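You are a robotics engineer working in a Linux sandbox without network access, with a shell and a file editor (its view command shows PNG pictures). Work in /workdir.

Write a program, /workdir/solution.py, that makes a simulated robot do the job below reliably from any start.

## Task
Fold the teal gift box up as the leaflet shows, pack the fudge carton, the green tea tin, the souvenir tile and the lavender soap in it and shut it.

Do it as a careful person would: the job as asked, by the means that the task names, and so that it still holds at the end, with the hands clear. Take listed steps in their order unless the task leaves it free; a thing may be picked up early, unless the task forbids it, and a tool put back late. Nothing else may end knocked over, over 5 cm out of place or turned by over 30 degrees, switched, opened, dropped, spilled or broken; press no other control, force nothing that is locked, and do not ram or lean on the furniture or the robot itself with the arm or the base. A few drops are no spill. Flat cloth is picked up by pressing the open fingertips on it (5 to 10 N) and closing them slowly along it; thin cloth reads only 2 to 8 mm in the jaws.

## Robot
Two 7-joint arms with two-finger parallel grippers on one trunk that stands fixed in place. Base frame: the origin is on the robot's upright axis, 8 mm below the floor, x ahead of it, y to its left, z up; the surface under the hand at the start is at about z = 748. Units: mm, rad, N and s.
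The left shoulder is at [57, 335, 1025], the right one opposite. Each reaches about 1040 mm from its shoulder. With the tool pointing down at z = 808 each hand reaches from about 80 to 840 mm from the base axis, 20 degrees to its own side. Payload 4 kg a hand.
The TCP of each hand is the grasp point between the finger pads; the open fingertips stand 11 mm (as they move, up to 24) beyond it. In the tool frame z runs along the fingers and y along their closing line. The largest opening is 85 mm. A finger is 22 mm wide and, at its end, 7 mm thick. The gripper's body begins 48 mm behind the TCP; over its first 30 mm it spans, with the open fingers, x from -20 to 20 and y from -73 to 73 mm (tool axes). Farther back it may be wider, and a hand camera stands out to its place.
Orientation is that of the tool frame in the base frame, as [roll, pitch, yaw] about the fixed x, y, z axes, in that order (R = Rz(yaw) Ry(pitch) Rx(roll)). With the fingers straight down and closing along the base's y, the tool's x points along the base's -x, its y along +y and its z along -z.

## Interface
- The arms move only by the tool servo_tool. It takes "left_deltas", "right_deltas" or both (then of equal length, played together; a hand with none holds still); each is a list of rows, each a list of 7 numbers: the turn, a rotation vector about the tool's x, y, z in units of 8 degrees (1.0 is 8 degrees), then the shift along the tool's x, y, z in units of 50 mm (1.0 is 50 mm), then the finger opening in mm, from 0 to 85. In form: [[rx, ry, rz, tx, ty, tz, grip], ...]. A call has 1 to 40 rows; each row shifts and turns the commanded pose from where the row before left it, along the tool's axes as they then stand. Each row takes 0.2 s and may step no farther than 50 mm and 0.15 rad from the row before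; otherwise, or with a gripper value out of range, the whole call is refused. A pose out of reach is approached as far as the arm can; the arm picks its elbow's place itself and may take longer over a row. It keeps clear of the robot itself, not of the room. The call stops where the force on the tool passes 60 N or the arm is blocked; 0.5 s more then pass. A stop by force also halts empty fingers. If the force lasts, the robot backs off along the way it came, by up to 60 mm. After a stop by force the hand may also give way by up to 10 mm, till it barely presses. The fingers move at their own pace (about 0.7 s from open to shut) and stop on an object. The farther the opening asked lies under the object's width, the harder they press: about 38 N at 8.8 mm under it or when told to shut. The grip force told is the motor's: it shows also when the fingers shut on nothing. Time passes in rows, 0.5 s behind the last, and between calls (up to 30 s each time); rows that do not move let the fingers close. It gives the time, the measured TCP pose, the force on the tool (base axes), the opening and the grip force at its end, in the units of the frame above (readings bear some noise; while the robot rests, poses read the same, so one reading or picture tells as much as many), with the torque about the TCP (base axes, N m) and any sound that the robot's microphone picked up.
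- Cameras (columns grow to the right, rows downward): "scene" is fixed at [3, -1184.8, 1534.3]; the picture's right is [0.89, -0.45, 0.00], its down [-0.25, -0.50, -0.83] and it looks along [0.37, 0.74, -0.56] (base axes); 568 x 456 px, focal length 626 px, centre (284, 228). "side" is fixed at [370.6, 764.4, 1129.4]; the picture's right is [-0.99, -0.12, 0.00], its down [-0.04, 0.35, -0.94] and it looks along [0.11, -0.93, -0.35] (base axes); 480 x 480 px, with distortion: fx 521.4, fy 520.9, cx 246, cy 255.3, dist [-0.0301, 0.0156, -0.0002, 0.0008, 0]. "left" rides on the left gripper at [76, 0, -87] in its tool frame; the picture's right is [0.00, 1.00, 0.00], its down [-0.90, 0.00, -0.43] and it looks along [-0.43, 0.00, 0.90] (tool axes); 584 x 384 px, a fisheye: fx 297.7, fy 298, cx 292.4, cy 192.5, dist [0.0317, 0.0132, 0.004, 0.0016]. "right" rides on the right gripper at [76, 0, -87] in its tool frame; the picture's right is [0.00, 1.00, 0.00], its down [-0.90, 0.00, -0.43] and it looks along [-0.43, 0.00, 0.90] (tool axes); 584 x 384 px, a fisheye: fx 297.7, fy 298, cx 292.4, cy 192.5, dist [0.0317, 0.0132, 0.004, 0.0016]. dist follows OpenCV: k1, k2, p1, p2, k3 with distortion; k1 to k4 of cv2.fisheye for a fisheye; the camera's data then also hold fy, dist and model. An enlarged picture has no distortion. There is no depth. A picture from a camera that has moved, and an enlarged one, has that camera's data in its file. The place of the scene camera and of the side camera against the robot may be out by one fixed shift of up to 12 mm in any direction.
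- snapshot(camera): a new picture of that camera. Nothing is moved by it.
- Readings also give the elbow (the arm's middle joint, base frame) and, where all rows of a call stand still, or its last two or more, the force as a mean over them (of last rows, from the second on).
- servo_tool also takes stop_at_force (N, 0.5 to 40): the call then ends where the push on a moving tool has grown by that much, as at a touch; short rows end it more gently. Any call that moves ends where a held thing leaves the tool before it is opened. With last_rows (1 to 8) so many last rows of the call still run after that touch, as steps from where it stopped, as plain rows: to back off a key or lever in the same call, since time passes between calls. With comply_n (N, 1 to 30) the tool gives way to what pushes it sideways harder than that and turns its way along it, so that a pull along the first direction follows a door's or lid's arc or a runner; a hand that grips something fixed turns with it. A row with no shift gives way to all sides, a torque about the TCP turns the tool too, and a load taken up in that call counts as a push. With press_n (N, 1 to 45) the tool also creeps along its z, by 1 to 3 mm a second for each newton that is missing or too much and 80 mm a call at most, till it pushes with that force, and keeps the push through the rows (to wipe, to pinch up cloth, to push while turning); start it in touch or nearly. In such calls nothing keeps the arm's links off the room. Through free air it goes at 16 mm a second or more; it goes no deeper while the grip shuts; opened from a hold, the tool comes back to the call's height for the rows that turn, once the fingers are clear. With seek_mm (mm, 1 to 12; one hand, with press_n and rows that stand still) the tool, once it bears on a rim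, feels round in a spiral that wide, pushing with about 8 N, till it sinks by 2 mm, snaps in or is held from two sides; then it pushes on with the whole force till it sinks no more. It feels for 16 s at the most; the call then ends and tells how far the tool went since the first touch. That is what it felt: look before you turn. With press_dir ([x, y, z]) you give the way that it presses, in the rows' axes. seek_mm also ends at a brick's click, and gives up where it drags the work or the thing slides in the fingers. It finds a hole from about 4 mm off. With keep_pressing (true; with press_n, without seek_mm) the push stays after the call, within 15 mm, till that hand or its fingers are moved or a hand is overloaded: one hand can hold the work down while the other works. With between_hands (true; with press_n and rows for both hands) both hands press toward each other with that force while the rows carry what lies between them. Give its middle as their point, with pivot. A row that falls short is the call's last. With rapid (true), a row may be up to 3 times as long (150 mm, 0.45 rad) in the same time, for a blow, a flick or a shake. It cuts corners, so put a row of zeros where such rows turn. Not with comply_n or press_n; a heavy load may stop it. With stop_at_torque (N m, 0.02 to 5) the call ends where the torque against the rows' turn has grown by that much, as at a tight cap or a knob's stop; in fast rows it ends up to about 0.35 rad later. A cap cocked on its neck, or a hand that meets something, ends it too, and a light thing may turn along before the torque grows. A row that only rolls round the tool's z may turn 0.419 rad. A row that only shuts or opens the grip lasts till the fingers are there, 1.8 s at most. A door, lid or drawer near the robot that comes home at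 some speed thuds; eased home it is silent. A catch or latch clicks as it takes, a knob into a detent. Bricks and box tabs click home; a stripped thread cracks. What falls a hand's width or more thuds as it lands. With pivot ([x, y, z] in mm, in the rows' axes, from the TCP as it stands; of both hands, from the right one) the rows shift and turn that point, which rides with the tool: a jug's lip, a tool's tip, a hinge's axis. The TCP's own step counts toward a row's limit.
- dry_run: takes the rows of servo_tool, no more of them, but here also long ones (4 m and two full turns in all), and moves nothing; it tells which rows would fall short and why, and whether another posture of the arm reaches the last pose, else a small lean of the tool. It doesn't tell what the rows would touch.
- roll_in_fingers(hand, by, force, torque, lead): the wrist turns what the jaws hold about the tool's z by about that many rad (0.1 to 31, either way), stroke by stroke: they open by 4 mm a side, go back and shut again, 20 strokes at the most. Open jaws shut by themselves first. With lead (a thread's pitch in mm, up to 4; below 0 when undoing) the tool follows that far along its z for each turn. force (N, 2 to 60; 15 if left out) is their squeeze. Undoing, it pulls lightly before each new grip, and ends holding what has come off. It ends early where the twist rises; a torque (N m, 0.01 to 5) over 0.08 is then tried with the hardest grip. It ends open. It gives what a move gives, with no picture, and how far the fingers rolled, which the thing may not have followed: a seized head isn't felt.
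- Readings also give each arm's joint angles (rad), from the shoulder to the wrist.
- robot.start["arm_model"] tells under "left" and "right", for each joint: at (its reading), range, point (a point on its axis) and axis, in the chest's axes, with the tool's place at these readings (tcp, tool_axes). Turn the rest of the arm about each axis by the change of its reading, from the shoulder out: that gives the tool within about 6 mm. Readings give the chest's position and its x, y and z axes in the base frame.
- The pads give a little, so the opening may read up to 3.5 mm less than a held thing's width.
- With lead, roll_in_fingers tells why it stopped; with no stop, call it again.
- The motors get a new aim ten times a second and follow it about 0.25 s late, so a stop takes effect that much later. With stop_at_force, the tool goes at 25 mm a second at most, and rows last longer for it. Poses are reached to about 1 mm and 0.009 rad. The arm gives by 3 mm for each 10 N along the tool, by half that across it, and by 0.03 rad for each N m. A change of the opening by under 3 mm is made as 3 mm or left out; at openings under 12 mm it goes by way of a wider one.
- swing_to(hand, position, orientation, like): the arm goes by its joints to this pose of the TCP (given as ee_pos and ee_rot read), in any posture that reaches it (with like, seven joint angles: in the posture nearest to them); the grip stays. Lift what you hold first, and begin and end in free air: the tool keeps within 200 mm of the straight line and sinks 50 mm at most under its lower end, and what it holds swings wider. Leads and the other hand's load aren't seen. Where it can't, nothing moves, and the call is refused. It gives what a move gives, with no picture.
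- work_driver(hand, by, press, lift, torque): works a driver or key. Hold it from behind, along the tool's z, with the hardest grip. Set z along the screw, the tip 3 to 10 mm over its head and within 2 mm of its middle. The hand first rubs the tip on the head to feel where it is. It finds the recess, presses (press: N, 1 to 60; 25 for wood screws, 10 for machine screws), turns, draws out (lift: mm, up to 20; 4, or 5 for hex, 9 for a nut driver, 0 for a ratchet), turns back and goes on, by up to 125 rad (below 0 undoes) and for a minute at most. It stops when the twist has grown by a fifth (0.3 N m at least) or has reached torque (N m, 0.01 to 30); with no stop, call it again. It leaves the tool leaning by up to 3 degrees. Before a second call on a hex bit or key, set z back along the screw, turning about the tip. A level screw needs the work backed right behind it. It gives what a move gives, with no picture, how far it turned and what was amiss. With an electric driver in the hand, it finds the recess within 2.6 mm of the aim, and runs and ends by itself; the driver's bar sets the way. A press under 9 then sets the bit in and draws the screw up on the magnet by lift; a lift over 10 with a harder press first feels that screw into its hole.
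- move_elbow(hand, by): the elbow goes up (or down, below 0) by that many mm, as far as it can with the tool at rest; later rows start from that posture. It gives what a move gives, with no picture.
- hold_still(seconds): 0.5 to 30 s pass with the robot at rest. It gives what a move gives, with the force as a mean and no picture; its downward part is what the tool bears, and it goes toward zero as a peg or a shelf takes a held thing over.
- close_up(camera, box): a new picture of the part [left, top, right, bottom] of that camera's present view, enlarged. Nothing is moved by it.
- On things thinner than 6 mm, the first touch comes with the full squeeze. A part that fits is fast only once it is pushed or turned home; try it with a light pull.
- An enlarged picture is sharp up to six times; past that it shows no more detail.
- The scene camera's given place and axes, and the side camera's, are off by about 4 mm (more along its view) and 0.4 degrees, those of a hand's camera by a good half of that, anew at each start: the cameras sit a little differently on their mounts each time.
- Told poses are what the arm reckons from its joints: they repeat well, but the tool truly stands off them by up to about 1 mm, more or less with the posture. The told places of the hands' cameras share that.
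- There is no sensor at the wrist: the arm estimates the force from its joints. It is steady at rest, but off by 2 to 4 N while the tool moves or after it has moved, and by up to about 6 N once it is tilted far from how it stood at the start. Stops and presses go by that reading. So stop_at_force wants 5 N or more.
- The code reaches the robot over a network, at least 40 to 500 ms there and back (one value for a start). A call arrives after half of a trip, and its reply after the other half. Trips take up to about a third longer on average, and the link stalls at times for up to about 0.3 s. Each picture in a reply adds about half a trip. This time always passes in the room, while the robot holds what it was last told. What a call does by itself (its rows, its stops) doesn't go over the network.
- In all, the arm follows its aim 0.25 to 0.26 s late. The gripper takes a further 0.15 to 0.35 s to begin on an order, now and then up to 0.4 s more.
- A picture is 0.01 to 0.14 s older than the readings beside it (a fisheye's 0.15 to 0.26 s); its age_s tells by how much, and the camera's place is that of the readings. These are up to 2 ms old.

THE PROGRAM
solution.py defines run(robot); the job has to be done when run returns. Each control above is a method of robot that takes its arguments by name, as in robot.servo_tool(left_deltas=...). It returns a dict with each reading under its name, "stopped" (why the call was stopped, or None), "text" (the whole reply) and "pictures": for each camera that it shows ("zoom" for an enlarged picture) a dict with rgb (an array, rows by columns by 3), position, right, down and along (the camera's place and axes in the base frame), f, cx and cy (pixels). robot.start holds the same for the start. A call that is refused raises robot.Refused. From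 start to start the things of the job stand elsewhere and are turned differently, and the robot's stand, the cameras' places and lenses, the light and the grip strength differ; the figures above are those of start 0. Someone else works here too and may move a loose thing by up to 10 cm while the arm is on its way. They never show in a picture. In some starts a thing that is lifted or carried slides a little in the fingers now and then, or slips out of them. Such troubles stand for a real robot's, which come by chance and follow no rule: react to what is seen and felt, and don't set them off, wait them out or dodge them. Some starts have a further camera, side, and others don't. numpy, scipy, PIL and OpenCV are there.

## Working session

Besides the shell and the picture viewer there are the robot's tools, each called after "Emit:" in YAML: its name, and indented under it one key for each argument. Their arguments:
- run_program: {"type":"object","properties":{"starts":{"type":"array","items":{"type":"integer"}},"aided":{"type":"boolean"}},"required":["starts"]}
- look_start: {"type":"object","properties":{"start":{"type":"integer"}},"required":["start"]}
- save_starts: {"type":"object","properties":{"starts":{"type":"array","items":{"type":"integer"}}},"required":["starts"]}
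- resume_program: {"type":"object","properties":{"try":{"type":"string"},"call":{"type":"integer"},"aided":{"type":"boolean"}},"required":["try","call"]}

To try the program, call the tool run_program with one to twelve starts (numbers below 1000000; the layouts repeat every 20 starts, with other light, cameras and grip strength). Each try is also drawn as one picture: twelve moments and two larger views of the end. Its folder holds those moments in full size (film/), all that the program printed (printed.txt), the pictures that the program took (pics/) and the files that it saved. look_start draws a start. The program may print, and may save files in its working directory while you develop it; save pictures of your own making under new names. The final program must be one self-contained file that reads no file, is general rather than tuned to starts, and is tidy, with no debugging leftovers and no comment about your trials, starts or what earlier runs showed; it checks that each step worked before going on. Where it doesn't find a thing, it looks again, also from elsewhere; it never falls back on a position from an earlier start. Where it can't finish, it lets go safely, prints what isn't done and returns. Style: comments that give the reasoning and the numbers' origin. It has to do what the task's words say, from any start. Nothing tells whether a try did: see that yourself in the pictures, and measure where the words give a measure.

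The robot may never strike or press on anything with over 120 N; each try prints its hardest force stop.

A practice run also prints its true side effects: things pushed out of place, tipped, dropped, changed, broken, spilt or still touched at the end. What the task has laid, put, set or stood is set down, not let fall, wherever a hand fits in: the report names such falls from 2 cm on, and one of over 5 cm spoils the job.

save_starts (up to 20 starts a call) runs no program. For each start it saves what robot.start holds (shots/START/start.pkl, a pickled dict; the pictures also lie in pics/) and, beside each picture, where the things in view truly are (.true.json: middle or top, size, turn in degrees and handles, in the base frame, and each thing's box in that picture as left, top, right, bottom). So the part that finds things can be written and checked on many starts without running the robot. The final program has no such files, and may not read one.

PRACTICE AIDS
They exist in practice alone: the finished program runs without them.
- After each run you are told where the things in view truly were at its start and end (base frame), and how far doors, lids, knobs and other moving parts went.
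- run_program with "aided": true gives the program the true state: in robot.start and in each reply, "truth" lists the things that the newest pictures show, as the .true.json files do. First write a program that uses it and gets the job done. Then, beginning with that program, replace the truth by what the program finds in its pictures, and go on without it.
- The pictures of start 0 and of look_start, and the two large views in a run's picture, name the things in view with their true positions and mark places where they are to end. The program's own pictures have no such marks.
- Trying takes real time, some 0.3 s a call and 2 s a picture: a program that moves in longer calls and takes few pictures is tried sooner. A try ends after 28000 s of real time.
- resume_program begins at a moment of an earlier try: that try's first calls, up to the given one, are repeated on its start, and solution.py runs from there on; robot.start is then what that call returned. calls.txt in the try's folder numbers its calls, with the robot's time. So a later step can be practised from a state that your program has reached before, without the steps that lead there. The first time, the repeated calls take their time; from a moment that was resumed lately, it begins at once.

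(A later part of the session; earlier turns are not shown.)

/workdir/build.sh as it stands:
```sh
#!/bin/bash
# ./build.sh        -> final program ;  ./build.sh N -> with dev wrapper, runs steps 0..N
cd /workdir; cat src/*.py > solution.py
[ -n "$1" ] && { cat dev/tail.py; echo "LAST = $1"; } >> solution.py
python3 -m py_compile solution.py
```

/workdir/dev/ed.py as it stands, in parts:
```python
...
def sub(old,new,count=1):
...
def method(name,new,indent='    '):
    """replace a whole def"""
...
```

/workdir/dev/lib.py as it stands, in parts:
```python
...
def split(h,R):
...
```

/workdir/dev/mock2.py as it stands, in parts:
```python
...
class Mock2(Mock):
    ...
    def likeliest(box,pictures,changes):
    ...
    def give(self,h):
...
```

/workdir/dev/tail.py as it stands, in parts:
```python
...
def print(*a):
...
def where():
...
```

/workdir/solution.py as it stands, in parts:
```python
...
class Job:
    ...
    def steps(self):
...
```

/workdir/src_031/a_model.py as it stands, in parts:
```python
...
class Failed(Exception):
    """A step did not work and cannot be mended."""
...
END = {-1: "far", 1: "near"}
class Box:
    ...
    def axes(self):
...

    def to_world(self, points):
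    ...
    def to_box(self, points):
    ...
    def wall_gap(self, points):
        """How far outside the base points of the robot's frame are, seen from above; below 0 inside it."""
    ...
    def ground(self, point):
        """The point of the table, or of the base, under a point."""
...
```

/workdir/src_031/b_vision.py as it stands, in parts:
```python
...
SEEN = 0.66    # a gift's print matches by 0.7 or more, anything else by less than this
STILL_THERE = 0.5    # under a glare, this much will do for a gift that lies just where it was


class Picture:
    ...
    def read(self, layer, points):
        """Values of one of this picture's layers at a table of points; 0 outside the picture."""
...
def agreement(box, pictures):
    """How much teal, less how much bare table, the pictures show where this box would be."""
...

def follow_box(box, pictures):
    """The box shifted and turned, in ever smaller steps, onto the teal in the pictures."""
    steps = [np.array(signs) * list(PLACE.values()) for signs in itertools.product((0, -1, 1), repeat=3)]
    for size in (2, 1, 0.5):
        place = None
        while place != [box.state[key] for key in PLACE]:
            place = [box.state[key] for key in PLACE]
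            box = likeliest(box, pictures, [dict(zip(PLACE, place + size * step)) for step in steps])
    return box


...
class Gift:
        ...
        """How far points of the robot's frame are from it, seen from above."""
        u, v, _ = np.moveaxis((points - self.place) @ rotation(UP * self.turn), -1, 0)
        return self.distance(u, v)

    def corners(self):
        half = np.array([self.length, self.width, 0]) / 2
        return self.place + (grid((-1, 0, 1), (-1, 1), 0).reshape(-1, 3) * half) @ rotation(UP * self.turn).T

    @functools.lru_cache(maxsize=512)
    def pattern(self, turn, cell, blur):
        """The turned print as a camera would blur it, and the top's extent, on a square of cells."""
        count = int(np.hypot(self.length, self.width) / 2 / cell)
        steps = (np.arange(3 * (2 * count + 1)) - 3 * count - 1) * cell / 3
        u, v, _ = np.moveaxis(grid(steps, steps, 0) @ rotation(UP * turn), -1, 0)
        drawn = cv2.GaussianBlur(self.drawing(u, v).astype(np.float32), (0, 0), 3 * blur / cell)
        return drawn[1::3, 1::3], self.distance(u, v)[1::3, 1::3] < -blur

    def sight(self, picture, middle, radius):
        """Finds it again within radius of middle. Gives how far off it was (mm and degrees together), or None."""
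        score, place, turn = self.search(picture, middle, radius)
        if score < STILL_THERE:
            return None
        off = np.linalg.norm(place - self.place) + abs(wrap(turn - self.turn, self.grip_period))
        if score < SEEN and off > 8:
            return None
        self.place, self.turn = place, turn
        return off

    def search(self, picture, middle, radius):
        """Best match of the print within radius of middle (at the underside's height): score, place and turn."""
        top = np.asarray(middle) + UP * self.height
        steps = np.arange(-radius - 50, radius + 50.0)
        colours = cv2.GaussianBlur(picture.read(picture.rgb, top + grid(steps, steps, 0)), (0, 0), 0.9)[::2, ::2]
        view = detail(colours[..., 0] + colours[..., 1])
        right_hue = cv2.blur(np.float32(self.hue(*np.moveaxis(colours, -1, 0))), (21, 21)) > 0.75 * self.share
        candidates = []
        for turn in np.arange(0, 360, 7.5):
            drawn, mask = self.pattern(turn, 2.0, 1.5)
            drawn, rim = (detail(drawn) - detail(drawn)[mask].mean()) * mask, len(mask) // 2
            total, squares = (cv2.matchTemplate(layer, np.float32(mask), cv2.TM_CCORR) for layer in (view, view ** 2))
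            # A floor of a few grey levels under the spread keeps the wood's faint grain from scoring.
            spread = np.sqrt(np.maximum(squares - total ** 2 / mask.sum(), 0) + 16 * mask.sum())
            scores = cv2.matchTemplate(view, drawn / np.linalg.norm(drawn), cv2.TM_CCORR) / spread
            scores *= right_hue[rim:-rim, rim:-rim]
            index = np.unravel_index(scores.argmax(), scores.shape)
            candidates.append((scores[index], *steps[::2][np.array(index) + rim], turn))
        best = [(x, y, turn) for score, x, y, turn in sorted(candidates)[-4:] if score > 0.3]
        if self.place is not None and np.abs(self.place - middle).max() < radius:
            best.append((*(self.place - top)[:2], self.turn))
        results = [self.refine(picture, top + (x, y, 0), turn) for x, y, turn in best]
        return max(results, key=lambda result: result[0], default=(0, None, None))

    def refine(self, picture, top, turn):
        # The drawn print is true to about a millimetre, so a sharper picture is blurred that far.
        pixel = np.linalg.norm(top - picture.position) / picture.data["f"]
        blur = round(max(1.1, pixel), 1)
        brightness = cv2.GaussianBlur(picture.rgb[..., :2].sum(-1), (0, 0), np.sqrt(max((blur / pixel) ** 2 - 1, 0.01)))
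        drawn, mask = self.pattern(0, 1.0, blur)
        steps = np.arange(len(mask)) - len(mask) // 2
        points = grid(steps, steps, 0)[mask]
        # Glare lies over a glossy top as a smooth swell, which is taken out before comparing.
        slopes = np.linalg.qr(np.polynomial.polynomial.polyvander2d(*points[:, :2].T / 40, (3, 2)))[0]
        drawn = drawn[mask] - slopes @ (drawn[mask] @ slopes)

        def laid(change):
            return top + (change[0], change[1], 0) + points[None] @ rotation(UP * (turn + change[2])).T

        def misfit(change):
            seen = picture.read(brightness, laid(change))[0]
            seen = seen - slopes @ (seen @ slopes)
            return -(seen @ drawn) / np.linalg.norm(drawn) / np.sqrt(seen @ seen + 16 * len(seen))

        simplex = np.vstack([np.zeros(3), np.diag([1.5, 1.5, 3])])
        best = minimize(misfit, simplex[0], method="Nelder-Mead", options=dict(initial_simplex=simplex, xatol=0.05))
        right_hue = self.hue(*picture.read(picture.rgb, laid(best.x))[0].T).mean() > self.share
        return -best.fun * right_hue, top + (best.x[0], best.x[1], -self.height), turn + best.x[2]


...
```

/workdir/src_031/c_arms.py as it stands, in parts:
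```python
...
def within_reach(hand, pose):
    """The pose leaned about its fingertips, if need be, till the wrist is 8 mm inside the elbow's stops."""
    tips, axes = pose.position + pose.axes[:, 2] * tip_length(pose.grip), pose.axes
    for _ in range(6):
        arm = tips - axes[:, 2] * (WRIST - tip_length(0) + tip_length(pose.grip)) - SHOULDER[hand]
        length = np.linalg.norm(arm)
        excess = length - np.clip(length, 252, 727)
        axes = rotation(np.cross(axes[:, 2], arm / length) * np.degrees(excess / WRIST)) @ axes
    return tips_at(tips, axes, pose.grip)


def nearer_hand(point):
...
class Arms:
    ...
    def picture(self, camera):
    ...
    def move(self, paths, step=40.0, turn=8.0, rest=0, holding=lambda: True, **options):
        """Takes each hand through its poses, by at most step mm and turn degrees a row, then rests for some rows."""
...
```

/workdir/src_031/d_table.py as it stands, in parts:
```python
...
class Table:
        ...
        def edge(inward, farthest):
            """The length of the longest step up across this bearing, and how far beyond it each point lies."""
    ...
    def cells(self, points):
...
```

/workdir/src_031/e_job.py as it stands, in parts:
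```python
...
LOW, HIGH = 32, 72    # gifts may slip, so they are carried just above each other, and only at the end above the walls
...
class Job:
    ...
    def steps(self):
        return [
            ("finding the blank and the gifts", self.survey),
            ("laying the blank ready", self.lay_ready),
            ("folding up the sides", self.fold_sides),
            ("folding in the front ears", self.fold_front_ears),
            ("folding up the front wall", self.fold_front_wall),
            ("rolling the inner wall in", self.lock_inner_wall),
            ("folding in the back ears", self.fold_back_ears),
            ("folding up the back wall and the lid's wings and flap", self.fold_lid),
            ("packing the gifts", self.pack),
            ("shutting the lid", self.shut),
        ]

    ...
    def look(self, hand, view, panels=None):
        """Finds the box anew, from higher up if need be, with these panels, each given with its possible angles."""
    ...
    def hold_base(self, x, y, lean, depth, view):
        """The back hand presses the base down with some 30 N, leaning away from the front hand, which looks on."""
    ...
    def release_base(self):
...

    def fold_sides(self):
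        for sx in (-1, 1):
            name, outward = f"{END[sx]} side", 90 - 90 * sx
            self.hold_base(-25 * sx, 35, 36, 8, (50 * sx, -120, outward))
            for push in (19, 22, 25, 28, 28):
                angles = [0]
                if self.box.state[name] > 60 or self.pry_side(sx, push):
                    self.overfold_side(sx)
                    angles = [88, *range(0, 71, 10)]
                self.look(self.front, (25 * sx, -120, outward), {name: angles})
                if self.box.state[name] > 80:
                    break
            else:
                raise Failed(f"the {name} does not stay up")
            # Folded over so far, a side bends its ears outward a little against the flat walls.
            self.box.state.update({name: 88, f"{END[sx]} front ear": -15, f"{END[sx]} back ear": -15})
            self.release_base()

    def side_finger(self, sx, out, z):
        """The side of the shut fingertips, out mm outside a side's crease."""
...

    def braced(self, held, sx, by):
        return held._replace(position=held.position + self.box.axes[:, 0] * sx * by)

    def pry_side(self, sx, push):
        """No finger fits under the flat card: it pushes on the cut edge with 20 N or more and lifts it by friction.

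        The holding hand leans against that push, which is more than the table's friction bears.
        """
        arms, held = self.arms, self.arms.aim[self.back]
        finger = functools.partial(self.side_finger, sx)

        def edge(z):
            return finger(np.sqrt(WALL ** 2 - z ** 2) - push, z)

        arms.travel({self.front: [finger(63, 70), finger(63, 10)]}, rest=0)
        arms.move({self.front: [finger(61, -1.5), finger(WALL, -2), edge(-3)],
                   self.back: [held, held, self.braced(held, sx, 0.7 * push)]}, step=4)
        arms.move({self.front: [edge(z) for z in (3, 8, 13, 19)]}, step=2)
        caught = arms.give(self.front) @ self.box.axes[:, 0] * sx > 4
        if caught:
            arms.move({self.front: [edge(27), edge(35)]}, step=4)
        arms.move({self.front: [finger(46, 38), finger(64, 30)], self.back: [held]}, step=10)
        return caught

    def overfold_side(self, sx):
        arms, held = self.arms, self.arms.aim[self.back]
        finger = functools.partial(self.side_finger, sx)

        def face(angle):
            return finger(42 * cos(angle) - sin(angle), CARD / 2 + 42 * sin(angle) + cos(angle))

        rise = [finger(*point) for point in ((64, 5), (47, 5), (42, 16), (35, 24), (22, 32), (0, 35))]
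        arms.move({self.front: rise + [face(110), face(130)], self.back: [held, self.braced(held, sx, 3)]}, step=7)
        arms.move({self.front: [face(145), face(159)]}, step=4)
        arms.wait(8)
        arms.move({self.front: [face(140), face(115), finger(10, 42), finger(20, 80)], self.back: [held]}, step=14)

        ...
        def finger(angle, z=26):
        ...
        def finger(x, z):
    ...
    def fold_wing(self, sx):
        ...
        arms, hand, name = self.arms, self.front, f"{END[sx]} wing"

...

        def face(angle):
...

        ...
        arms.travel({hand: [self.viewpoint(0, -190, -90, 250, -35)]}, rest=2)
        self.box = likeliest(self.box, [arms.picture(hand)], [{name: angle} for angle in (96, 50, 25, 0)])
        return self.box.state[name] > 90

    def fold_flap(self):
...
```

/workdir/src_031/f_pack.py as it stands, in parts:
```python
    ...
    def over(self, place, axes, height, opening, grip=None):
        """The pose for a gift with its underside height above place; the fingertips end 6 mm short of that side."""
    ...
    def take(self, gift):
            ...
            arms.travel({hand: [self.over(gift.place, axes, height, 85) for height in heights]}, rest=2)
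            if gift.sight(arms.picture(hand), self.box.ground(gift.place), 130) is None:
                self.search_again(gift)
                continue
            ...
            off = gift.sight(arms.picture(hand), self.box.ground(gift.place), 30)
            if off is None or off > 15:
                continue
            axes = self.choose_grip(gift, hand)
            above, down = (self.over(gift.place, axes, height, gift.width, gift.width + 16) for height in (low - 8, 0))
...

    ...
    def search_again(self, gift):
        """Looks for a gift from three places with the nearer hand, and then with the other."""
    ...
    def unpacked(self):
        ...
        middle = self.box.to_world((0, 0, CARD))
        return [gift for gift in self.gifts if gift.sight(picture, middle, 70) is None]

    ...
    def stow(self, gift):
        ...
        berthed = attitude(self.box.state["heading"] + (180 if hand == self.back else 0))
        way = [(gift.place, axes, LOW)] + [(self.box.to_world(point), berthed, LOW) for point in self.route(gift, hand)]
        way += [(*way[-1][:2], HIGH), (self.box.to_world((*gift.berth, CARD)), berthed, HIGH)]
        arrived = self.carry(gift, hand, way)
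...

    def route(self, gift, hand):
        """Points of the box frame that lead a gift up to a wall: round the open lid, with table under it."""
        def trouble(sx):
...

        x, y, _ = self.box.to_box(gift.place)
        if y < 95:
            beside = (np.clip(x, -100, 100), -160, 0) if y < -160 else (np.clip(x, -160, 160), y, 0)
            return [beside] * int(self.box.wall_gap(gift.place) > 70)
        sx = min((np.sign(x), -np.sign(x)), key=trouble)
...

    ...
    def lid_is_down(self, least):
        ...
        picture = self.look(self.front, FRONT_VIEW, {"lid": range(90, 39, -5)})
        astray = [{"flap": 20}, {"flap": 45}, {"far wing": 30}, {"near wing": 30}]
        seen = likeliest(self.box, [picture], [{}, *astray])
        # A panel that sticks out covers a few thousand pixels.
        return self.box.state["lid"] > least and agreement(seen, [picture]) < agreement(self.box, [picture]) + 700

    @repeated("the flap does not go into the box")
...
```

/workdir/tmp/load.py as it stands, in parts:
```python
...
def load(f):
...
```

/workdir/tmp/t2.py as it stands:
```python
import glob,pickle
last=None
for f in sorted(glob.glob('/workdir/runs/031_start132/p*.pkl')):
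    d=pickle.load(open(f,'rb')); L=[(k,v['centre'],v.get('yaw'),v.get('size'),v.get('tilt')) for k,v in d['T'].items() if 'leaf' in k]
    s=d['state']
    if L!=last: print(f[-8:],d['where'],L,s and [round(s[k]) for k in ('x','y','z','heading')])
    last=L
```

```bash
cd /workdir && cat > tmp/e1.py <<'E'
from ed import *
sub('''        right_hue = cv2.blur(np.float32(self.hue(*np.moveaxis(colours, -1, 0))), (21, 21)) > 0.75 * self.share
''','''        right_hue = cv2.blur(np.float32(self.could_show(colours)), (21, 21)) > 0.75 * self.share
''')
sub('''self.hue(*picture.read(picture.rgb, laid(best.x))[0].T).mean() > self.share''','''self.could_show(picture.read(picture.rgb, laid(best.x))).mean() > self.share''')
sub('''    @functools.lru_cache(maxsize=512)
''','''    def could_show(self, colours):
        """Which of these colours have its hue, or are bleached by a lamp's reflection."""
        return self.hue(*np.moveaxis(colours, -1, 0)) | (colours[..., :2].min(-1) > 235)

    @functools.lru_cache(maxsize=512)
''')
method('fold_sides','''    def fold_sides(self):
        for sx in (-1, 1):
            # The smoother the fingers, the harder they have to push.
            if not any(self.fold_side(sx, push) for push in (19, 22, 25, 28, 28)):
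                raise Failed(f"the {END[sx]} side does not stay up")
            # Folded over so far, a side bends its ears outward a little against the flat walls.
            self.box.state.update({f"{END[sx]} side": 88, f"{END[sx]} front ear": -15, f"{END[sx]} back ear": -15})

    def fold_side(self, sx, push):
        name, view = f"{END[sx]} side", (25 * sx, -120, 90 - 90 * sx)
        self.hold_base(-25 * sx, 35, 36, 8, view)
        if self.box.state[name] < 60:
            self.pry_side(sx, push)
            self.look(self.front, view, {name: [20]})
        self.overfold_side(sx)
        self.look(self.front, view, {name: [88, *range(0, 71, 10)]})
        self.release_base()
        return self.box.state[name] > 80
''')
method('braced','''    def braced(self, held, sx, by):
        """The holding hand's aim, shifted against a push. Drawn towards the robot, the arm would also ease off."""
        return held._replace(position=held.position + self.box.axes @ (sx * by, 0, -0.45 * max(sx * by, 0)))
''')
sub('''        caught = arms.give(self.front) @ self.box.axes[:, 0] * sx > 4
        if caught:
            arms.move({self.front: [edge(27), edge(35)]}, step=4)
        arms.move({self.front: [finger(46, 38), finger(64, 30)], self.back: [held]}, step=10)
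        return caught
''','''        arms.move({self.front: [edge(27), edge(35)]}, step=4)
        arms.move({self.front: [finger(46, 38), finger(64, 30)], self.back: [held]}, step=10)
''')
sub('''    def overfold_side(self, sx):
''','''    def overfold_side(self, sx):
        """The pried side stands some 20 degrees up: the finger gets under its edge and folds it right over."""
''')
sub('''        self.box = likeliest(self.box, [arms.picture(hand)], [{name: angle} for angle in (96, 50, 25, 0)])
        return self.box.state[name] > 90
''','''        self.box.state[name] = 96
        return not sticks_out(self.box, arms.picture(hand), [{name: angle} for angle in (50, 25, 0)])
''')
sub('''        astray = [{"flap": 20}, {"flap": 45}, {"far wing": 30}, {"near wing": 30}]
        seen = likeliest(self.box, [picture], [{}, *astray])
        # A panel that sticks out covers a few thousand pixels.
        return self.box.state["lid"] > least and agreement(seen, [picture]) < agreement(self.box, [picture]) + 700
''','''        astray = [{"flap": 20}, {"flap": 45}, {"far wing": 30}, {"near wing": 30}]
        return self.box.state["lid"] > least and not sticks_out(self.box, picture, astray)
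''')
sub('''def follow_box(box, pictures):''','''def sticks_out(box, picture, changes):
    """Whether a panel is seen where one of these changes puts it; there it would cover over a thousand pixels."""
    return agreement(likeliest(box, [picture], changes), [picture]) > agreement(box, [picture]) + 700


def follow_box(box, pictures):''')
sub('''        for _ in range(6):
            hand = nearer_hand(gift.place)''','''        for attempt in range(6):
            hand = nearer_hand(gift.place)''')
sub('''            if gift.sight(arms.picture(hand), self.box.ground(gift.place), 130) is None:
                self.search_again(gift)''','''            moved = gift.sight(arms.picture(hand), self.box.ground(gift.place), 130)
            if moved == LOST:
                self.search_again(gift)''')
sub('''            if off is None or off > 15:
                continue
''','''            dazzled = off == LOST and attempt > 0 and moved < 5    # from higher up it was twice seen at this place
            if off > 15 and not dazzled:
                continue
''')
sub('''Gives how far off it was (mm and degrees together), or None."""''','''Gives how far off it was (mm and degrees together), or LOST."""''')
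sub('''        if score < STILL_THERE:
            return None''','''        if score < STILL_THERE:
            return LOST''')
sub('''        if score < SEEN and off > 8:
            return None''','''        if score < SEEN and off > 8:
            return LOST''')
sub('''just where it was
''','''just where it was
LOST = np.inf
''')
sub('''gift.sight(picture, middle, 70) is None]''','''gift.sight(picture, middle, 70) == LOST]''')
sub('''        way = [(gift.place, axes, LOW)] + [(self.box.to_world(point), berthed, LOW) for point in self.route(gift, hand)]
''','''        x, y, z = self.box.to_box(gift.place)
        drawn_in = self.box.to_world((max(x, -170), y, z))    # out from beside the leaflet, before the hand turns
        way = [(gift.place, axes, LOW), (drawn_in, axes, LOW)]
        way += [(self.box.to_world(point), berthed, LOW) for point in self.route(drawn_in, hand)]
''')
sub('''    def route(self, gift, hand):
        """Points of the box frame that lead a gift up to a wall''','''    def route(self, place, hand):
        """Points of the box frame that lead a gift up to a wall''')
sub('''        x, y, _ = self.box.to_box(gift.place)
        if y < 95:''','''        x, y, _ = self.box.to_box(place)
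        if y < 95:''')
sub('''int(self.box.wall_gap(gift.place) > 70)''','''int(self.box.wall_gap(place) > 70)''')
E
PYTHONPATH=dev python3 tmp/e1.py && ./build.sh 9 && awk 'length>120' src/*.py; time python3 dev/mock2.py $(seq 0 19) 2>&1 | grep "carry.*box=\|leaf=\|FAIL\|CRASH\|Error" | cut -c1-160 | head
```

```text
FAILED shutting the lid the flap does not go into the box
   !! raise_lid:1192 leaf=5(left:body)
   !! stand_lid:1249 leaf=10(left:body)
   !! stand_lid:1252 leaf=14(left:body)
FAILED shutting the lid the flap does not go into the box
   !! take:1297 leaf=0(right:pad)
   !! take:1304 leaf=0(right:pad)
   !! take:1311 leaf=0(right:pad)
   !! take:1312 leaf=0(right:pad)
   !! take:1314 leaf=0(right:pad)
real	1m48.370s
user	1m48.272s
sys	0m0.269s
```

```bash
cd /workdir && cat dev/mock2.py; nproc; seq 0 19 | xargs -P 8 -I{} sh -c 'python3 dev/mock2.py {} 2>&1 | grep "carry.*box=\|leaf=\|FAIL\|CRASH\|Error" | sed "s/^/{}: /"' | cut -c1-160
```

```text
# kinematic dry run of solution.py (dev build): python3 dev/mock2.py START...
import sys,json; sys.path[:0]=['/workdir/dev','/workdir/tmp']
from mock import *
class Mock2(Mock):
    pend=0
    def swing_to(s,hand,position,orientation,like):
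        s.c[hand]=(np.array(position),Rot.from_euler('xyz',orientation).as_matrix()); s.q[hand],e=s.K[hand].ik(like,*s.c[hand],it=40); return s.reply()
    def flush(s,where,box):
        M={}
        for _,_,m in s.log[s.pend:]:
            for k,v in m.items():
                if k not in M or v<M[k]: M[k]=v
        s.pend=len(s.log); lim=dict(hands=15,arms=15,table=11,joint=6,short=-2,leaf=15,box=3); bad={k:v for k,v in M.items() if v[0]<lim[k]}
        if bad: print('   !!',where,' '.join(f'{k}={v[0]}({v[1]})' for k,v in bad.items()))
    def check(s,M,moving):
        Mock.check(s,M,moving); job=ns['DEV']['job']
        if job.table is None: return
        for h in moving:
            p,N=handpts(int(s.w[h])); P=p@s.c[h][1].T+s.c[h][0]; z=P[:,2]-s.z; Q=P-np.outer(z,[.68,0,0]); c=job.table.cells(Q); d=np.where(z<275,job.table.headroom[c[:,0],c[:,1]],99); k=d.argmin()
            if d[k]<M.get('leaf',(99,))[0]: M['leaf']=(round(float(d[k])),h+':'+N[k])
            if any(f.name=='pack' for f in ns['traceback'].extract_stack()):
                if getattr(s,'bt',None) is None: s.bt=cKDTree(np.vstack([ns['EDGES'][n][0]@R.T+t for n,(R,t) in job.box.placings().items()]))
                d,_=s.bt.query(P,distance_upper_bound=15); k=d.argmin()
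                if d[k]-1.5<M.get('box',(99,))[0]: M['box']=(round(d[k]-1.5,1),h+':'+N[k])
for n in map(int,sys.argv[1:]):
    ns={'__name__':'lib'}; exec(open('/workdir/solution.py').read(),ns); m=Mock2(n,quiet=True); T=truth(n); Job=ns['Job']; print('#########',n)
    for h in H: m.K[h].ik=(lambda f:lambda q,P,R,it=12,gain=0:f(q,P,R,it))(m.K[h].ik)
    ns['print']=lambda *a: None if str(a[0]).startswith(('==','  ')) else print(*a)
    def spot(self,g,p): g.place=np.array([*T[g.name]['centre'][:2],m.z]); g.turn=T[g.name]['yaw']; return True
    Job.spot=spot; ns['Gift'].sight=lambda g,p,mid,r: 0 if np.abs(g.place-mid).max()<r else None
    def likeliest(box,pictures,changes):
        k=next(iter(changes[0]),None); v={'front wall':90 if box.state['inner wall'] else 48,'wall top':34,'back wall':40}.get(k)
        return box.varied({k:v} if v else changes[0])
    ns.update(likeliest=likeliest,follow_box=lambda b,p:b,ear_angle=lambda *a:85)
    fb=ns['find_blank']; ns['find_blank']=lambda p,z:(ns['DEV']['job'].box or fb(p,m.z)); ns['fit_box']=lambda b,*a,**k:(b,999)
    ns['Gift'].search=lambda s,p,mid,r:(1,np.array(mid),0)
    def give(self,h):
        f=sys._getframe(1).f_code.co_name
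        if f in('slide','<listcomp>'): return np.array([0,0,7.])
        if f=='hold_base': return np.array([0,0,15.])
        if f=='pry_side': return ns['DEV']['job'].box.axes[:,0]*sys._getframe(1).f_locals['sx']*9
        return np.zeros(3)
    ns['Arms'].give=give
    tp=ns['Arms'].tips; ns['Arms'].tips=lambda s,h:tp(s,h)+(7*ns['UP'] if 'slide' in (sys._getframe(1).f_code.co_name,sys._getframe(2).f_code.co_name) else 0)
    rp=m.reply
    def reply():
        r=rp(); names=[f.name for f in ns['traceback'].extract_stack()]; r['text']='click click'
        for h in H:
            r[h+'_finger_force']=20
            if r[h+'_width'] in (38,48,46,40) and {'take','carry'}&set(names): r[h+'_width']+=3.5
            if r[h+'_width']==0: r[h+'_width']=7.5 if {'hold_front_wall','fold_front_wall','lock_inner_wall','fold_lid'}&set(names) else 0
        return r
    m.reply=reply
    wp=ns['Table'].work_place
    def work(s,b,g):
        p=wp(s,b,g); print('work place',[round(p.state[k]) for k in('x','y','heading')],'park',[x.name for x in g if ns['in_the_way'](x.corners(),b,p)]); return p
    ns['Table'].work_place=work
    ns['run'](m)
2
7: FAILED folding up the back wall and the lid's wings and flap a wing does not stay folded
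6: FAILED folding up the back wall and the lid's wings and flap a wing does not stay folded
4:    !! take:1312 leaf=11(left:inner)
4:    !! slide:935 leaf=10(right:cam)
4:    !! slide:937 leaf=0(right:cam)
4:    !! slide:947 leaf=0(right:cam)
4:    !! slide:948 leaf=0(right:foll)
4:    !! measure_blank:910 leaf=0(right:pad)
4:    !! raise_lid:1194 leaf=0(right:foll)
4:    !! raise_lid:1196 leaf=0(right:coup)
4:    !! raise_lid:1198 leaf=0(right:cam)
4:    !! stand_lid:1249 leaf=0(right:coup)
4:    !! stand_lid:1250 leaf=0(right:cam)
4:    !! stand_lid:1252 leaf=0(right:cam)
4:    !! tuck_flap:1458 leaf=0(right:cam)
4:    !! tuck_flap:1459 leaf=0(right:foll)
2:    !! take:1297 leaf=0(right:pad)
2:    !! take:1304 leaf=0(right:pad)
2:    !! take:1311 leaf=0(right:pad)
2:    !! take:1312 leaf=0(right:pad)
2:    !! take:1314 leaf=0(right:pad)
2:    !! carry:1362 leaf=0(right:pad)
2:    !! carry:1363 leaf=0(right:pad)
2:    !! slide:934 leaf=0(right:cam)
2:    !! slide:935 leaf=0(right:cam)
2:    !! slide:937 leaf=0(right:foll)
2:    !! slide:947 leaf=0(right:foll)
2:    !! slide:948 leaf=0(right:pad)
2:    !! measure_blank:910 leaf=0(right:pad)
2:    !! raise_lid:1194 leaf=5(right:cam)
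2:    !! raise_lid:1196 leaf=5(right:cam)
2:    !! raise_lid:1198 leaf=14(right:cam)
2:    !! stand_lid:1249 leaf=0(right:cam)
2:    !! stand_lid:1250 leaf=0(right:cam)
2:    !! tuck_flap:1458 leaf=0(right:cam)
2:    !! tuck_flap:1459 leaf=0(right:cam)
1:    !! raise_lid:1192 leaf=5(left:body)
1:    !! stand_lid:1249 leaf=10(left:body)
1:    !! stand_lid:1252 leaf=14(left:body)
1: FAILED shutting the lid the flap does not go into the box
0: FAILED shutting the lid the flap does not go into the box
9:    !! slide:935 leaf=11(right:vis)
9:    !! slide:937 leaf=0(right:vis)
9:    !! slide:947 leaf=5(right:vis)
9:    !! raise_lid:1194 leaf=10(right:cam)
9:    !! raise_lid:1196 leaf=11(right:cam)
9:    !! stand_lid:1249 leaf=0(right:cam)
13:    !! slide:935 leaf=0(right:pad)
13:    !! slide:937 leaf=0(right:pad)
13:    !! slide:947 leaf=0(right:pad)
11: FAILED shutting the lid the flap does not go into the box
15:    !! take:1312 leaf=5(left:pad)
15:    !! take:1314 leaf=10(left:back)
15:    !! slide:947 leaf=0(right:foll)
15:    !! slide:948 leaf=0(right:pad)
15:    !! measure_blank:910 leaf=0(right:pad)
12: FAILED shutting the lid the flap does not go into the box
16: FAILED folding up the back wall and the lid's wings and flap a wing does not stay folded
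17:    !! slide:947 leaf=0(right:cam)
17:    !! slide:948 leaf=0(right:back)
17:    !! measure_blank:910 leaf=0(right:pad)
17:    !! raise_lid:1194 leaf=11(right:cam)
17:    !! raise_lid:1196 leaf=11(right:cam)
17:    !! stand_lid:1249 leaf=0(right:cam)
17:    !! stand_lid:1250 leaf=11(right:cam)
17:    !! tuck_flap:1458 leaf=11(right:cam)
17:    !! tuck_flap:1459 leaf=10(right:cam)
```

```bash
cd /workdir && python3 - <<'E'
s=open('dev/mock2.py').read()
s=s.replace("Q=P-np.outer(z,[.68,0,0]); c=job.table.cells(Q); d=np.where(z<275,job.table.headroom[c[:,0],c[:,1]],99); k=d.argmin()",
"L=T['gift box leaflet']; Q=(P-L['centre'])@ns['rotation'](ns['UP']*(L['yaw']+90)); u=np.clip((Q[:,0]+96)*.57+z*.82,0,320); d=np.linalg.norm([Q[:,0]+96-.57*u,z-.82*u,np.maximum(abs(Q[:,1])-210,0)],axis=0); k=d.argmin()")
s=s.replace("<r else None","<r else np.inf").replace("ear_angle=lambda *a:85)","ear_angle=lambda *a:85,sticks_out=lambda *a:False)")
s=s.replace("    wp=ns['Table'].work_place\n","""    import glob,pickle
    d=[d for d in sorted(glob.glob('/workdir/runs/03*_start*')) if int(d.split('start')[1])%20==n%20][-1]
    PP=[ns['Picture'](x['data'],x['mount']) for x in (pickle.load(open(f,'rb')) for f in sorted(glob.glob(d+'/p0*.pkl'))[:8]) if x['where'].startswith('survey')]
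    ti=ns['Table'].__init__; ns['Table'].__init__=lambda s,p,b,g:ti(s,p[:2]+PP,b,g)
    wp=ns['Table'].work_place\n""").replace("leaf=15","leaf=22")
open('dev/mock2.py','w').write(s)
E
seq 0 19 | xargs -P 2 -I{} sh -c 'python3 dev/mock2.py {} > tmp/mock{}.txt 2>&1'; grep "carry.*box=\|leaf=\|FAIL\|CRASH\|Error" tmp/mock*.txt | cut -c5-160
```

```text
mock0.txt:CRASH Traceback (most recent call last):
mock0.txt:KeyError: 'gift box leaflet'
mock1.txt:CRASH Traceback (most recent call last):
mock1.txt:KeyError: 'gift box leaflet'
mock10.txt:CRASH Traceback (most recent call last):
mock10.txt:KeyError: 'gift box leaflet'
mock11.txt:CRASH Traceback (most recent call last):
mock11.txt:KeyError: 'gift box leaflet'
mock12.txt:CRASH Traceback (most recent call last):
mock12.txt:KeyError: 'gift box leaflet'
mock13.txt:CRASH Traceback (most recent call last):
mock13.txt:KeyError: 'gift box leaflet'
mock14.txt:   !! carry:1367 box=0.9(left:coup)
mock14.txt:   !! carry:1367 box=0.8(left:foll)
mock14.txt:   !! carry:1367 box=1.0(left:foll)
mock14.txt:   !! carry:1367 box=1.0(right:coup)
mock15.txt:CRASH Traceback (most recent call last):
mock15.txt:KeyError: 'gift box leaflet'
mock16.txt:CRASH Traceback (most recent call last):
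mock16.txt:KeyError: 'gift box leaflet'
mock17.txt:CRASH Traceback (most recent call last):
mock17.txt:KeyError: 'gift box leaflet'
mock18.txt:CRASH Traceback (most recent call last):
mock18.txt:KeyError: 'gift box leaflet'
mock19.txt:CRASH Traceback (most recent call last):
mock19.txt:KeyError: 'gift box leaflet'
mock2.txt:CRASH Traceback (most recent call last):
mock2.txt:KeyError: 'gift box leaflet'
mock3.txt:CRASH Traceback (most recent call last):
mock3.txt:KeyError: 'gift box leaflet'
mock4.txt:CRASH Traceback (most recent call last):
mock4.txt:KeyError: 'gift box leaflet'
mock5.txt:CRASH Traceback (most recent call last):
mock5.txt:KeyError: 'gift box leaflet'
mock6.txt:CRASH Traceback (most recent call last):
mock6.txt:KeyError: 'gift box leaflet'
mock7.txt:CRASH Traceback (most recent call last):
mock7.txt:KeyError: 'gift box leaflet'
mock8.txt:CRASH Traceback (most recent call last):
mock8.txt:KeyError: 'gift box leaflet'
mock9.txt:CRASH Traceback (most recent call last):
mock9.txt:KeyError: 'gift box leaflet'
```

```bash
cd /workdir && sed -n 1367p solution.py && python3 - <<'E'
s=open('dev/mock2.py').read()
s=s.replace("    ti=ns['Table']","    T['gift box leaflet']=pickle.load(open(d+'/steps.pkl','rb'))[0][1][-1]['gift box leaflet']\n    ti=ns['Table']")
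open('dev/mock2.py','w').write(s)
E
seq 0 19 | xargs -P 2 -I{} sh -c 'python3 dev/mock2.py {} > tmp/mock{}.txt 2>&1'; grep "carry.*box=\|leaf=\|FAIL\|CRASH\|Error" tmp/mock*.txt | grep -v "carry:1367 box=[012]" | cut -c5-160
```

```text
        arms.set_grip(hand, gift.width + 7)
mock0.txt:KeyError: 'gift box leaflet'
mock1.txt:KeyError: 'gift box leaflet'
mock10.txt:KeyError: 'gift box leaflet'
mock11.txt:   !! pry_side:1008 leaf=18(left:cam)
mock11.txt:   !! pry_side:1009 leaf=13(left:cam)
mock11.txt:   !! overfold_side:1024 leaf=19(left:cam)
mock12.txt:   !! pry_side:1008 leaf=18(right:cam)
mock12.txt:   !! pry_side:1009 leaf=13(right:cam)
mock12.txt:   !! overfold_side:1024 leaf=19(right:cam)
mock12.txt:   !! take:1304 leaf=11(left:cam)
mock12.txt:   !! take:1311 leaf=11(left:cam)
mock12.txt:   !! take:1312 leaf=10(left:cam)
mock12.txt:   !! take:1314 leaf=17(left:cam)
mock12.txt:   !! carry:1362 leaf=11(left:cam)
mock13.txt:KeyError: 'gift box leaflet'
mock14.txt:KeyError: 'gift box leaflet'
mock15.txt:KeyError: 'gift box leaflet'
mock16.txt:KeyError: 'gift box leaflet'
mock17.txt:KeyError: 'gift box leaflet'
mock18.txt:KeyError: 'gift box leaflet'
mock19.txt:KeyError: 'gift box leaflet'
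mock2.txt:KeyError: 'gift box leaflet'
mock3.txt:KeyError: 'gift box leaflet'
mock4.txt:KeyError: 'gift box leaflet'
mock5.txt:KeyError: 'gift box leaflet'
mock6.txt:KeyError: 'gift box leaflet'
mock7.txt:KeyError: 'gift box leaflet'
mock8.txt:KeyError: 'gift box leaflet'
mock9.txt:KeyError: 'gift box leaflet'
```

```bash
cd /workdir && python3 - <<'E'
import glob,pickle
for d in sorted(glob.glob('runs/03*_start*'),key=lambda d:int(d.split('start')[1])%20):
    try: S=pickle.load(open(d+'/steps.pkl','rb'))
    except Exception: continue
    T=S[-1][1][-1]
    print(d[5:],[(k,v['centre'],v['yaw'],v['size']) for k,v in T.items() if not k.startswith('teal') and k.split()[-1] not in('carton','tin','tile','soap')], [round(S[0][1][-2]['wp'][k]) for k in ('x','y','heading')])
E
```

```text
Traceback (most recent call last):
  File "<stdin>", line 6, in <module>
KeyError: 'x'
```

```bash
cd /workdir && python3 - <<'E'
import glob,pickle
for d in sorted(glob.glob('runs/03*_start*'),key=lambda d:int(d.split('start')[1])%20):
    try: S=pickle.load(open(d+'/steps.pkl','rb'))
    except Exception: continue
    T=S[-1][1][-1]
    print(d[5:],[(k,v['centre'],v['yaw'],v['size']) for k,v in T.items() if not k.startswith('teal') and k.split()[-1] not in('carton','tin','tile','soap')], [round(S[-1][1][4][k]) for k in ('x','y','heading')])
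E
```

```text
030_start100 [] [473, 65, -89]
031_start121 [] [506, 11, 58]
030_start101 [('gift box leaflet', [887.0, -19.0, 872.0], -90.0, [420.0, 193.0, 265.0])] [452, -46, 89]
030_start102 [('gift box leaflet', [894.0, 136.0, 878.0], -91.0, [420.0, 193.0, 265.0])] [480, 74, -91]
031_start122 [('gift box leaflet', [894.0, 136.0, 879.0], -91.0, [420.0, 193.0, 265.0])] [499, 92, -86]
030_start103 [('gift box leaflet', [930.0, 172.0, 866.0], -85.0, [420.0, 193.0, 265.0])] [480, 74, -90]
031_start124 [('gift box leaflet', [939.0, 183.0, 876.0], -96.0, [420.0, 193.0, 265.0])] [510, 100, -86]
031_start125 [('gift box leaflet', [981.0, -48.0, 874.0], -100.0, [420.0, 193.0, 265.0]), ('pen pot', [1092.0, -566.0, 790.0], -46.0, [80.0, 80.0, 98.0])] [500, 92, -87]
030_start106 [('gift box leaflet', [797.0, -40.0, 873.0], -104.0, [420.0, 193.0, 265.0])] [472, 62, -89]
031_start127 [('gift box leaflet', [816.0, -143.0, 875.0], -88.0, [420.0, 193.0, 265.0]), ('pen pot', [823.0, -704.0, 791.0], -55.0, [80.0, 80.0, 98.0])] [471, 65, -90]
030_start108 [('gift box leaflet', [829.0, -137.0, 865.0], -87.0, [420.0, 193.0, 265.0])] [491, 86, -89]
031_start129 [('gift box leaflet', [980.0, 53.0, 878.0], -94.0, [420.0, 193.0, 265.0])] [531, 126, -82]
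030_start109 [('gift box leaflet', [980.0, 53.0, 875.0], -94.0, [420.0, 193.0, 265.0])] [508, 121, -86]
031_start130 [('gift box leaflet', [776.0, -28.0, 871.0], -73.0, [420.0, 193.0, 265.0])] [412, 34, -86]
031_start131 [('gift box leaflet', [763.0, -110.0, 877.0], -84.0, [420.0, 193.0, 265.0])] [446, 45, -90]
031_start132 [('gift box leaflet', [734.0, -176.0, 869.0], -90.0, [420.0, 193.0, 265.0])] [430, -47, 86]
030_start113 [] [464, 54, -91]
031_start134 [('gift box leaflet', [808.0, -43.0, 864.0], -87.0, [420.0, 193.0, 265.0])] [489, 69, -91]
031_start115 [('gift box leaflet', [862.0, 119.0, 871.0], -97.0, [420.0, 193.0, 265.0]), ('pen pot', [1003.0, -414.0, 788.0], -44.0, [80.0, 80.0, 98.0])] [486, 73, -90]
030_start115 [] [400, 254, -100]
030_start116 [] [520, 77, -82]
031_start137 [] [496, 93, -90]
030_start118 [('gift box leaflet', [785.0, -6.0, 874.0], -97.0, [420.0, 193.0, 265.0])] [485, 74, -90]
030_start119 [('gift box leaflet', [966.0, 25.0, 874.0], -92.0, [420.0, 193.0, 265.0])] [492, -84, 91]
```

```bash
cd /workdir && sed -i "s/'rb'))\[0\]\[1\]\[-1\]\['gift box leaflet'\]/'rb'))[-1][1][-1].get('gift box leaflet',dict(centre=[2000,0,0],yaw=-90))/" dev/mock2.py; (seq 0 19 | xargs -P 1 -I{} sh -c 'python3 dev/mock2.py {} > tmp/mock{}.txt 2>&1') > /dev/null 2>&1 &
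```

```text
(no output)
```

Emit:
run_program:
  starts: [121,124,129,132,140,143,146,148,153,156,158,159]
  aided: true

```text
start 121: the program ran to its end; ended at 713 s after 296 calls; force stops 0; side effects: none; picture: runs/032_start121/film.png
truly, at the start (base frame, mm): teal gift box middle [506.0, 10.0, 743.0], turned -32.0 degrees; fudge carton middle [444.0, 251.0, 752.0], turned -154.0 degrees; teal gift box inside top [506.0, 12.0, 745.0], turned -32.0 degrees; green tea tin middle [638.0, 411.0, 752.0], turned -131.0 degrees; souvenir tile middle [729.0, 382.0, 750.0], turned -27.0 degrees; lavender soap middle [514.0, -341.0, 752.0], turned -43.0 degrees; teal gift box right front ear middle [546.0, -148.0, 743.0], turned to -0.0 degrees (shut 90.0, open 0.0); teal gift box right side middle [606.0, -53.0, 743.0], turned to 0.0 degrees (shut 90.0, open 0.0); teal gift box front wall middle [445.0, -86.0, 743.0], turned to -0.0 degrees (shut 90.0, open 0.0); teal gift box wall top middle [428.0, -113.0, 743.0], turned to -0.0 degrees (shut 90.0, open 0.0); teal gift box inner wall middle [412.0, -138.0, 743.0], turned to -0.0 degrees (shut 90.0, open 0.0); teal gift box right back ear middle [666.0, 42.0, 743.0], turned to 0.0 degrees (shut 90.0, open 0.0); teal gift box left front ear middle [345.0, -22.0, 743.0], turned to -0.0 degrees (shut 90.0, open 0.0); teal gift box back wall middle [566.0, 107.0, 743.0], turned to -0.0 degrees (shut 90.0, open 0.0); teal gift box left side middle [405.0, 74.0, 743.0], turned to 0.0 degrees (shut 90.0, open 0.0); teal gift box left lid wing middle [535.0, 260.0, 743.0], turned to 0.0 degrees (shut 90.0, open 0.0)
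truly, at the end (base frame, mm): teal gift box middle [459.0, -56.0, 743.0], turned 0.0 degrees; fudge carton middle [423.0, -81.0, 755.0], turned 90.0 degrees; teal gift box inside top [459.0, -54.0, 745.0], turned 0.0 degrees; green tea tin middle [491.0, -90.0, 755.0], turned 166.0 degrees; souvenir tile middle [428.0, -8.0, 753.0], turned -90.0 degrees; lavender soap middle [495.0, -22.0, 755.0], turned 91.0 degrees; teal gift box wall top middle [460.0, -140.0, 799.0], turned to 82.7 degrees (shut 90.0, open 0.0); teal gift box front wall middle [460.0, -143.0, 771.0], turned to 89.5 degrees (shut 90.0, open 0.0); teal gift box left front ear middle [398.0, -140.0, 771.0], turned to 89.6 degrees (shut 90.0, open 0.0); teal gift box inner wall middle [460.0, -136.0, 772.0], turned to 96.5 degrees (shut 90.0, open 0.0); teal gift box lid flap middle [460.0, -132.0, 773.0], turned to 87.4 degrees (shut 90.0, open 0.0); teal gift box right front ear middle [522.0, -139.0, 771.0], turned to 89.6 degrees (shut 90.0, open 0.0); teal gift box lid middle [459.0, -50.0, 797.0], turned to 92.6 degrees (shut 90.0, open 0.0); teal gift box left lid wing middle [375.0, -53.0, 776.0], turned to 97.3 degrees (shut 90.0, open 0.0); teal gift box left side middle [368.0, -57.0, 771.0], turned to 90.0 degrees (shut 90.0, open 0.0); teal gift box right lid wing middle [545.0, -52.0, 776.0], turned to 93.6 degrees (shut 90.0, open 0.0)
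truly, parts that move: teal gift box right front ear turns from 90 (shut) to 0 (open) degrees: -0 at the start, -32.7 to 147.1 on the way, 89.6 at the end; teal gift box right side turns from 90 (shut) to 0 (open) degrees: 0 at the start, 0 to 148.1 on the way, 88.9 at the end; teal gift box front wall turns from 90 (shut) to 0 (open) degrees: -0 at the start, -0 to 90.5 on the way, 89.5 at the end; teal gift box wall top turns from 90 (shut) to 0 (open) degrees: -0 at the start, -0 to 98.3 on the way, 82.7 at the end; teal gift box inner wall turns from 90 (shut) to 0 (open) degrees: -0 at the start, -3.5 to 108.7 on the way, 96.5 at the end; teal gift box right back ear turns from 90 (shut) to 0 (open) degrees: 0 at the start, -32.7 to 143.7 on the way, 89.5 at the end; teal gift box left front ear turns from 90 (shut) to 0 (open) degrees: -0 at the start, -67.1 to 148.2 on the way, 89.6 at the end; teal gift box back wall turns from 90 (shut) to 0 (open) degrees: -0 at the start, -0.3 to 90.5 on the way, 88.5 at the end

start 124: the program ran to its end; ended at 723 s after 312 calls; force stops 0; side effects: none; picture: runs/032_start124/film.png
truly, at the start (base frame, mm): teal gift box middle [549.0, 108.0, 745.0], turned 162.0 degrees; fudge carton middle [406.0, 390.0, 753.0], turned 155.0 degrees; teal gift box inside top [548.0, 107.0, 746.0], turned 162.0 degrees; green tea tin middle [692.0, 314.0, 754.0], turned 50.0 degrees; souvenir tile middle [679.0, 450.0, 751.0], turned 108.0 degrees; lavender soap middle [597.0, -300.0, 753.0], turned -178.0 degrees; teal gift box right back ear middle [401.0, 39.0, 745.0], turned to 0.0 degrees (shut 90.0, open 0.0); teal gift box right lid wing middle [375.0, -73.0, 745.0], turned to 0.0 degrees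 (shut 90.0, open 0.0); teal gift box back wall middle [513.0, 0.0, 745.0], turned to -0.0 degrees (shut 90.0, open 0.0); teal gift box lid middle [479.0, -104.0, 745.0], turned to 0.0 degrees (shut 90.0, open 0.0); teal gift box right side middle [436.0, 146.0, 745.0], turned to 0.0 degrees (shut 90.0, open 0.0); teal gift box lid flap middle [446.0, -203.0, 745.0], turned to 0.0 degrees (shut 90.0, open 0.0); teal gift box left lid wing middle [581.0, -141.0, 745.0], turned to 0.0 degrees (shut 90.0, open 0.0); teal gift box left back ear middle [627.0, -36.0, 745.0], turned to 0.0 degrees (shut 90.0, open 0.0); teal gift box right front ear middle [471.0, 252.0, 745.0], turned to -0.0 degrees (shut 90.0, open 0.0); teal gift box inner wall middle [604.0, 275.0, 745.0], turned to -0.0 degrees (shut 90.0, open 0.0)
truly, at the end (base frame, mm): teal gift box middle [518.0, 114.0, 745.0], turned -175.0 degrees; fudge carton middle [481.0, 135.0, 756.0], turned 96.0 degrees; teal gift box inside top [518.0, 113.0, 746.0], turned -175.0 degrees; green tea tin middle [546.0, 149.0, 757.0], turned -10.0 degrees; souvenir tile middle [490.0, 63.0, 754.0], turned 5.0 degrees; lavender soap middle [555.0, 83.0, 756.0], turned -85.0 degrees; teal gift box wall top middle [510.0, 198.0, 801.0], turned to 81.2 degrees (shut 90.0, open 0.0); teal gift box right front ear middle [448.0, 192.0, 773.0], turned to 89.6 degrees (shut 90.0, open 0.0); teal gift box front wall middle [510.0, 201.0, 773.0], turned to 89.6 degrees (shut 90.0, open 0.0); teal gift box inner wall middle [511.0, 194.0, 774.0], turned to 97.9 degrees (shut 90.0, open 0.0); teal gift box lid flap middle [511.0, 190.0, 774.0], turned to 87.8 degrees (shut 90.0, open 0.0); teal gift box left front ear middle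 [573.0, 203.0, 773.0], turned to 89.6 degrees (shut 90.0, open 0.0); teal gift box lid middle [518.0, 108.0, 798.0], turned to 92.2 degrees (shut 90.0, open 0.0); teal gift box right lid wing middle [432.0, 104.0, 777.0], turned to 92.5 degrees (shut 90.0, open 0.0); teal gift box right side middle [426.0, 106.0, 773.0], turned to 89.4 degrees (shut 90.0, open 0.0); teal gift box left lid wing middle [602.0, 119.0, 777.0], turned to 97.5 degrees (shut 90.0, open 0.0)
truly, parts that move: teal gift box right back ear turns from 90 (shut) to 0 (open) degrees: 0 at the start, -71.7 to 145.9 on the way, 89.5 at the end; teal gift box right lid wing turns from 90 (shut) to 0 (open) degrees: 0 at the start, 0 to 156.8 on the way, 92.5 at the end; teal gift box back wall turns from 90 (shut) to 0 (open) degrees: -0 at the start, -0 to 90.5 on the way, 88.9 at the end; teal gift box lid turns from 90 (shut) to 0 (open) degrees: 0 at the start, -1.1 to 92.2 on the way, 92.2 at the end; teal gift box right side turns from 90 (shut) to 0 (open) degrees: 0 at the start, 0 to 158.9 on the way, 89.4 at the end; teal gift box lid flap turns from 90 (shut) to 0 (open) degrees: 0 at the start, -1.1 to 111.4 on the way, 87.8 at the end; teal gift box left lid wing turns from 90 (shut) to 0 (open) degrees: 0 at the start, 0 to 164.6 on the way, 97.5 at the end; teal gift box left back ear turns from 90 (shut) to 0 (open) degrees: 0 at the start, -28.4 to 143.6 on the way, 89.5 at the end

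start 129: the program ran to its end; ended at 612 s after 277 calls; force stops 0; side effects: none; picture: runs/032_start129/film.png
truly, at the start (base frame, mm): teal gift box middle [638.0, 119.0, 746.0], turned 170.0 degrees; fudge carton middle [517.0, 436.0, 755.0], turned -65.0 degrees; teal gift box inside top [638.0, 118.0, 748.0], turned 170.0 degrees; green tea tin middle [655.0, 425.0, 755.0], turned 34.0 degrees; souvenir tile middle [815.0, 270.0, 753.0], turned 108.0 degrees; lavender soap middle [576.0, -307.0, 755.0], turned -3.0 degrees; teal gift box right lid wing middle [491.0, -84.0, 746.0], turned to 0.0 degrees (shut 90.0, open 0.0); teal gift box right back ear middle [501.0, 30.0, 746.0], turned to 0.0 degrees (shut 90.0, open 0.0); teal gift box right front ear middle [542.0, 252.0, 746.0], turned to -0.0 degrees (shut 90.0, open 0.0); teal gift box lid middle [598.0, -100.0, 746.0], turned to 0.0 degrees (shut 90.0, open 0.0); teal gift box back wall middle [618.0, 7.0, 746.0], turned to -0.0 degrees (shut 90.0, open 0.0); teal gift box right side middle [521.0, 141.0, 746.0], turned to 0.0 degrees (shut 90.0, open 0.0); teal gift box lid flap middle [579.0, -203.0, 746.0], turned to 0.0 degrees (shut 90.0, open 0.0); teal gift box inner wall middle [670.0, 292.0, 746.0], turned to -0.0 degrees (shut 90.0, open 0.0); teal gift box wall top middle [665.0, 262.0, 746.0], turned to -0.0 degrees (shut 90.0, open 0.0); teal gift box front wall middle [659.0, 232.0, 746.0], turned to -0.0 degrees (shut 90.0, open 0.0)
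truly, at the end (base frame, mm): teal gift box middle [532.0, 126.0, 746.0], turned -172.0 degrees; fudge carton middle [491.0, 144.0, 758.0], turned -83.0 degrees; teal gift box inside top [532.0, 124.0, 748.0], turned -172.0 degrees; green tea tin middle [559.0, 163.0, 758.0], turned -23.0 degrees; souvenir tile middle [506.0, 72.0, 756.0], turned 8.0 degrees; lavender soap middle [571.0, 99.0, 758.0], turned 98.0 degrees; teal gift box wall top middle [521.0, 209.0, 802.0], turned to 84.1 degrees (shut 90.0, open 0.0); teal gift box right front ear middle [459.0, 201.0, 774.0], turned to 89.6 degrees (shut 90.0, open 0.0); teal gift box front wall middle [520.0, 212.0, 774.0], turned to 89.5 degrees (shut 90.0, open 0.0); teal gift box inner wall middle [521.0, 205.0, 775.0], turned to 95.1 degrees (shut 90.0, open 0.0); teal gift box lid flap middle [522.0, 201.0, 775.0], turned to 86.4 degrees (shut 90.0, open 0.0); teal gift box left front ear middle [582.0, 217.0, 774.0], turned to 89.6 degrees (shut 90.0, open 0.0); teal gift box lid middle [533.0, 119.0, 800.0], turned to 93.4 degrees (shut 90.0, open 0.0); teal gift box right lid wing middle [447.0, 111.0, 778.0], turned to 92.0 degrees (shut 90.0, open 0.0); teal gift box right side middle [441.0, 114.0, 774.0], turned to 89.8 degrees (shut 90.0, open 0.0); teal gift box left lid wing middle [616.0, 133.0, 778.0], turned to 95.8 degrees (shut 90.0, open 0.0)
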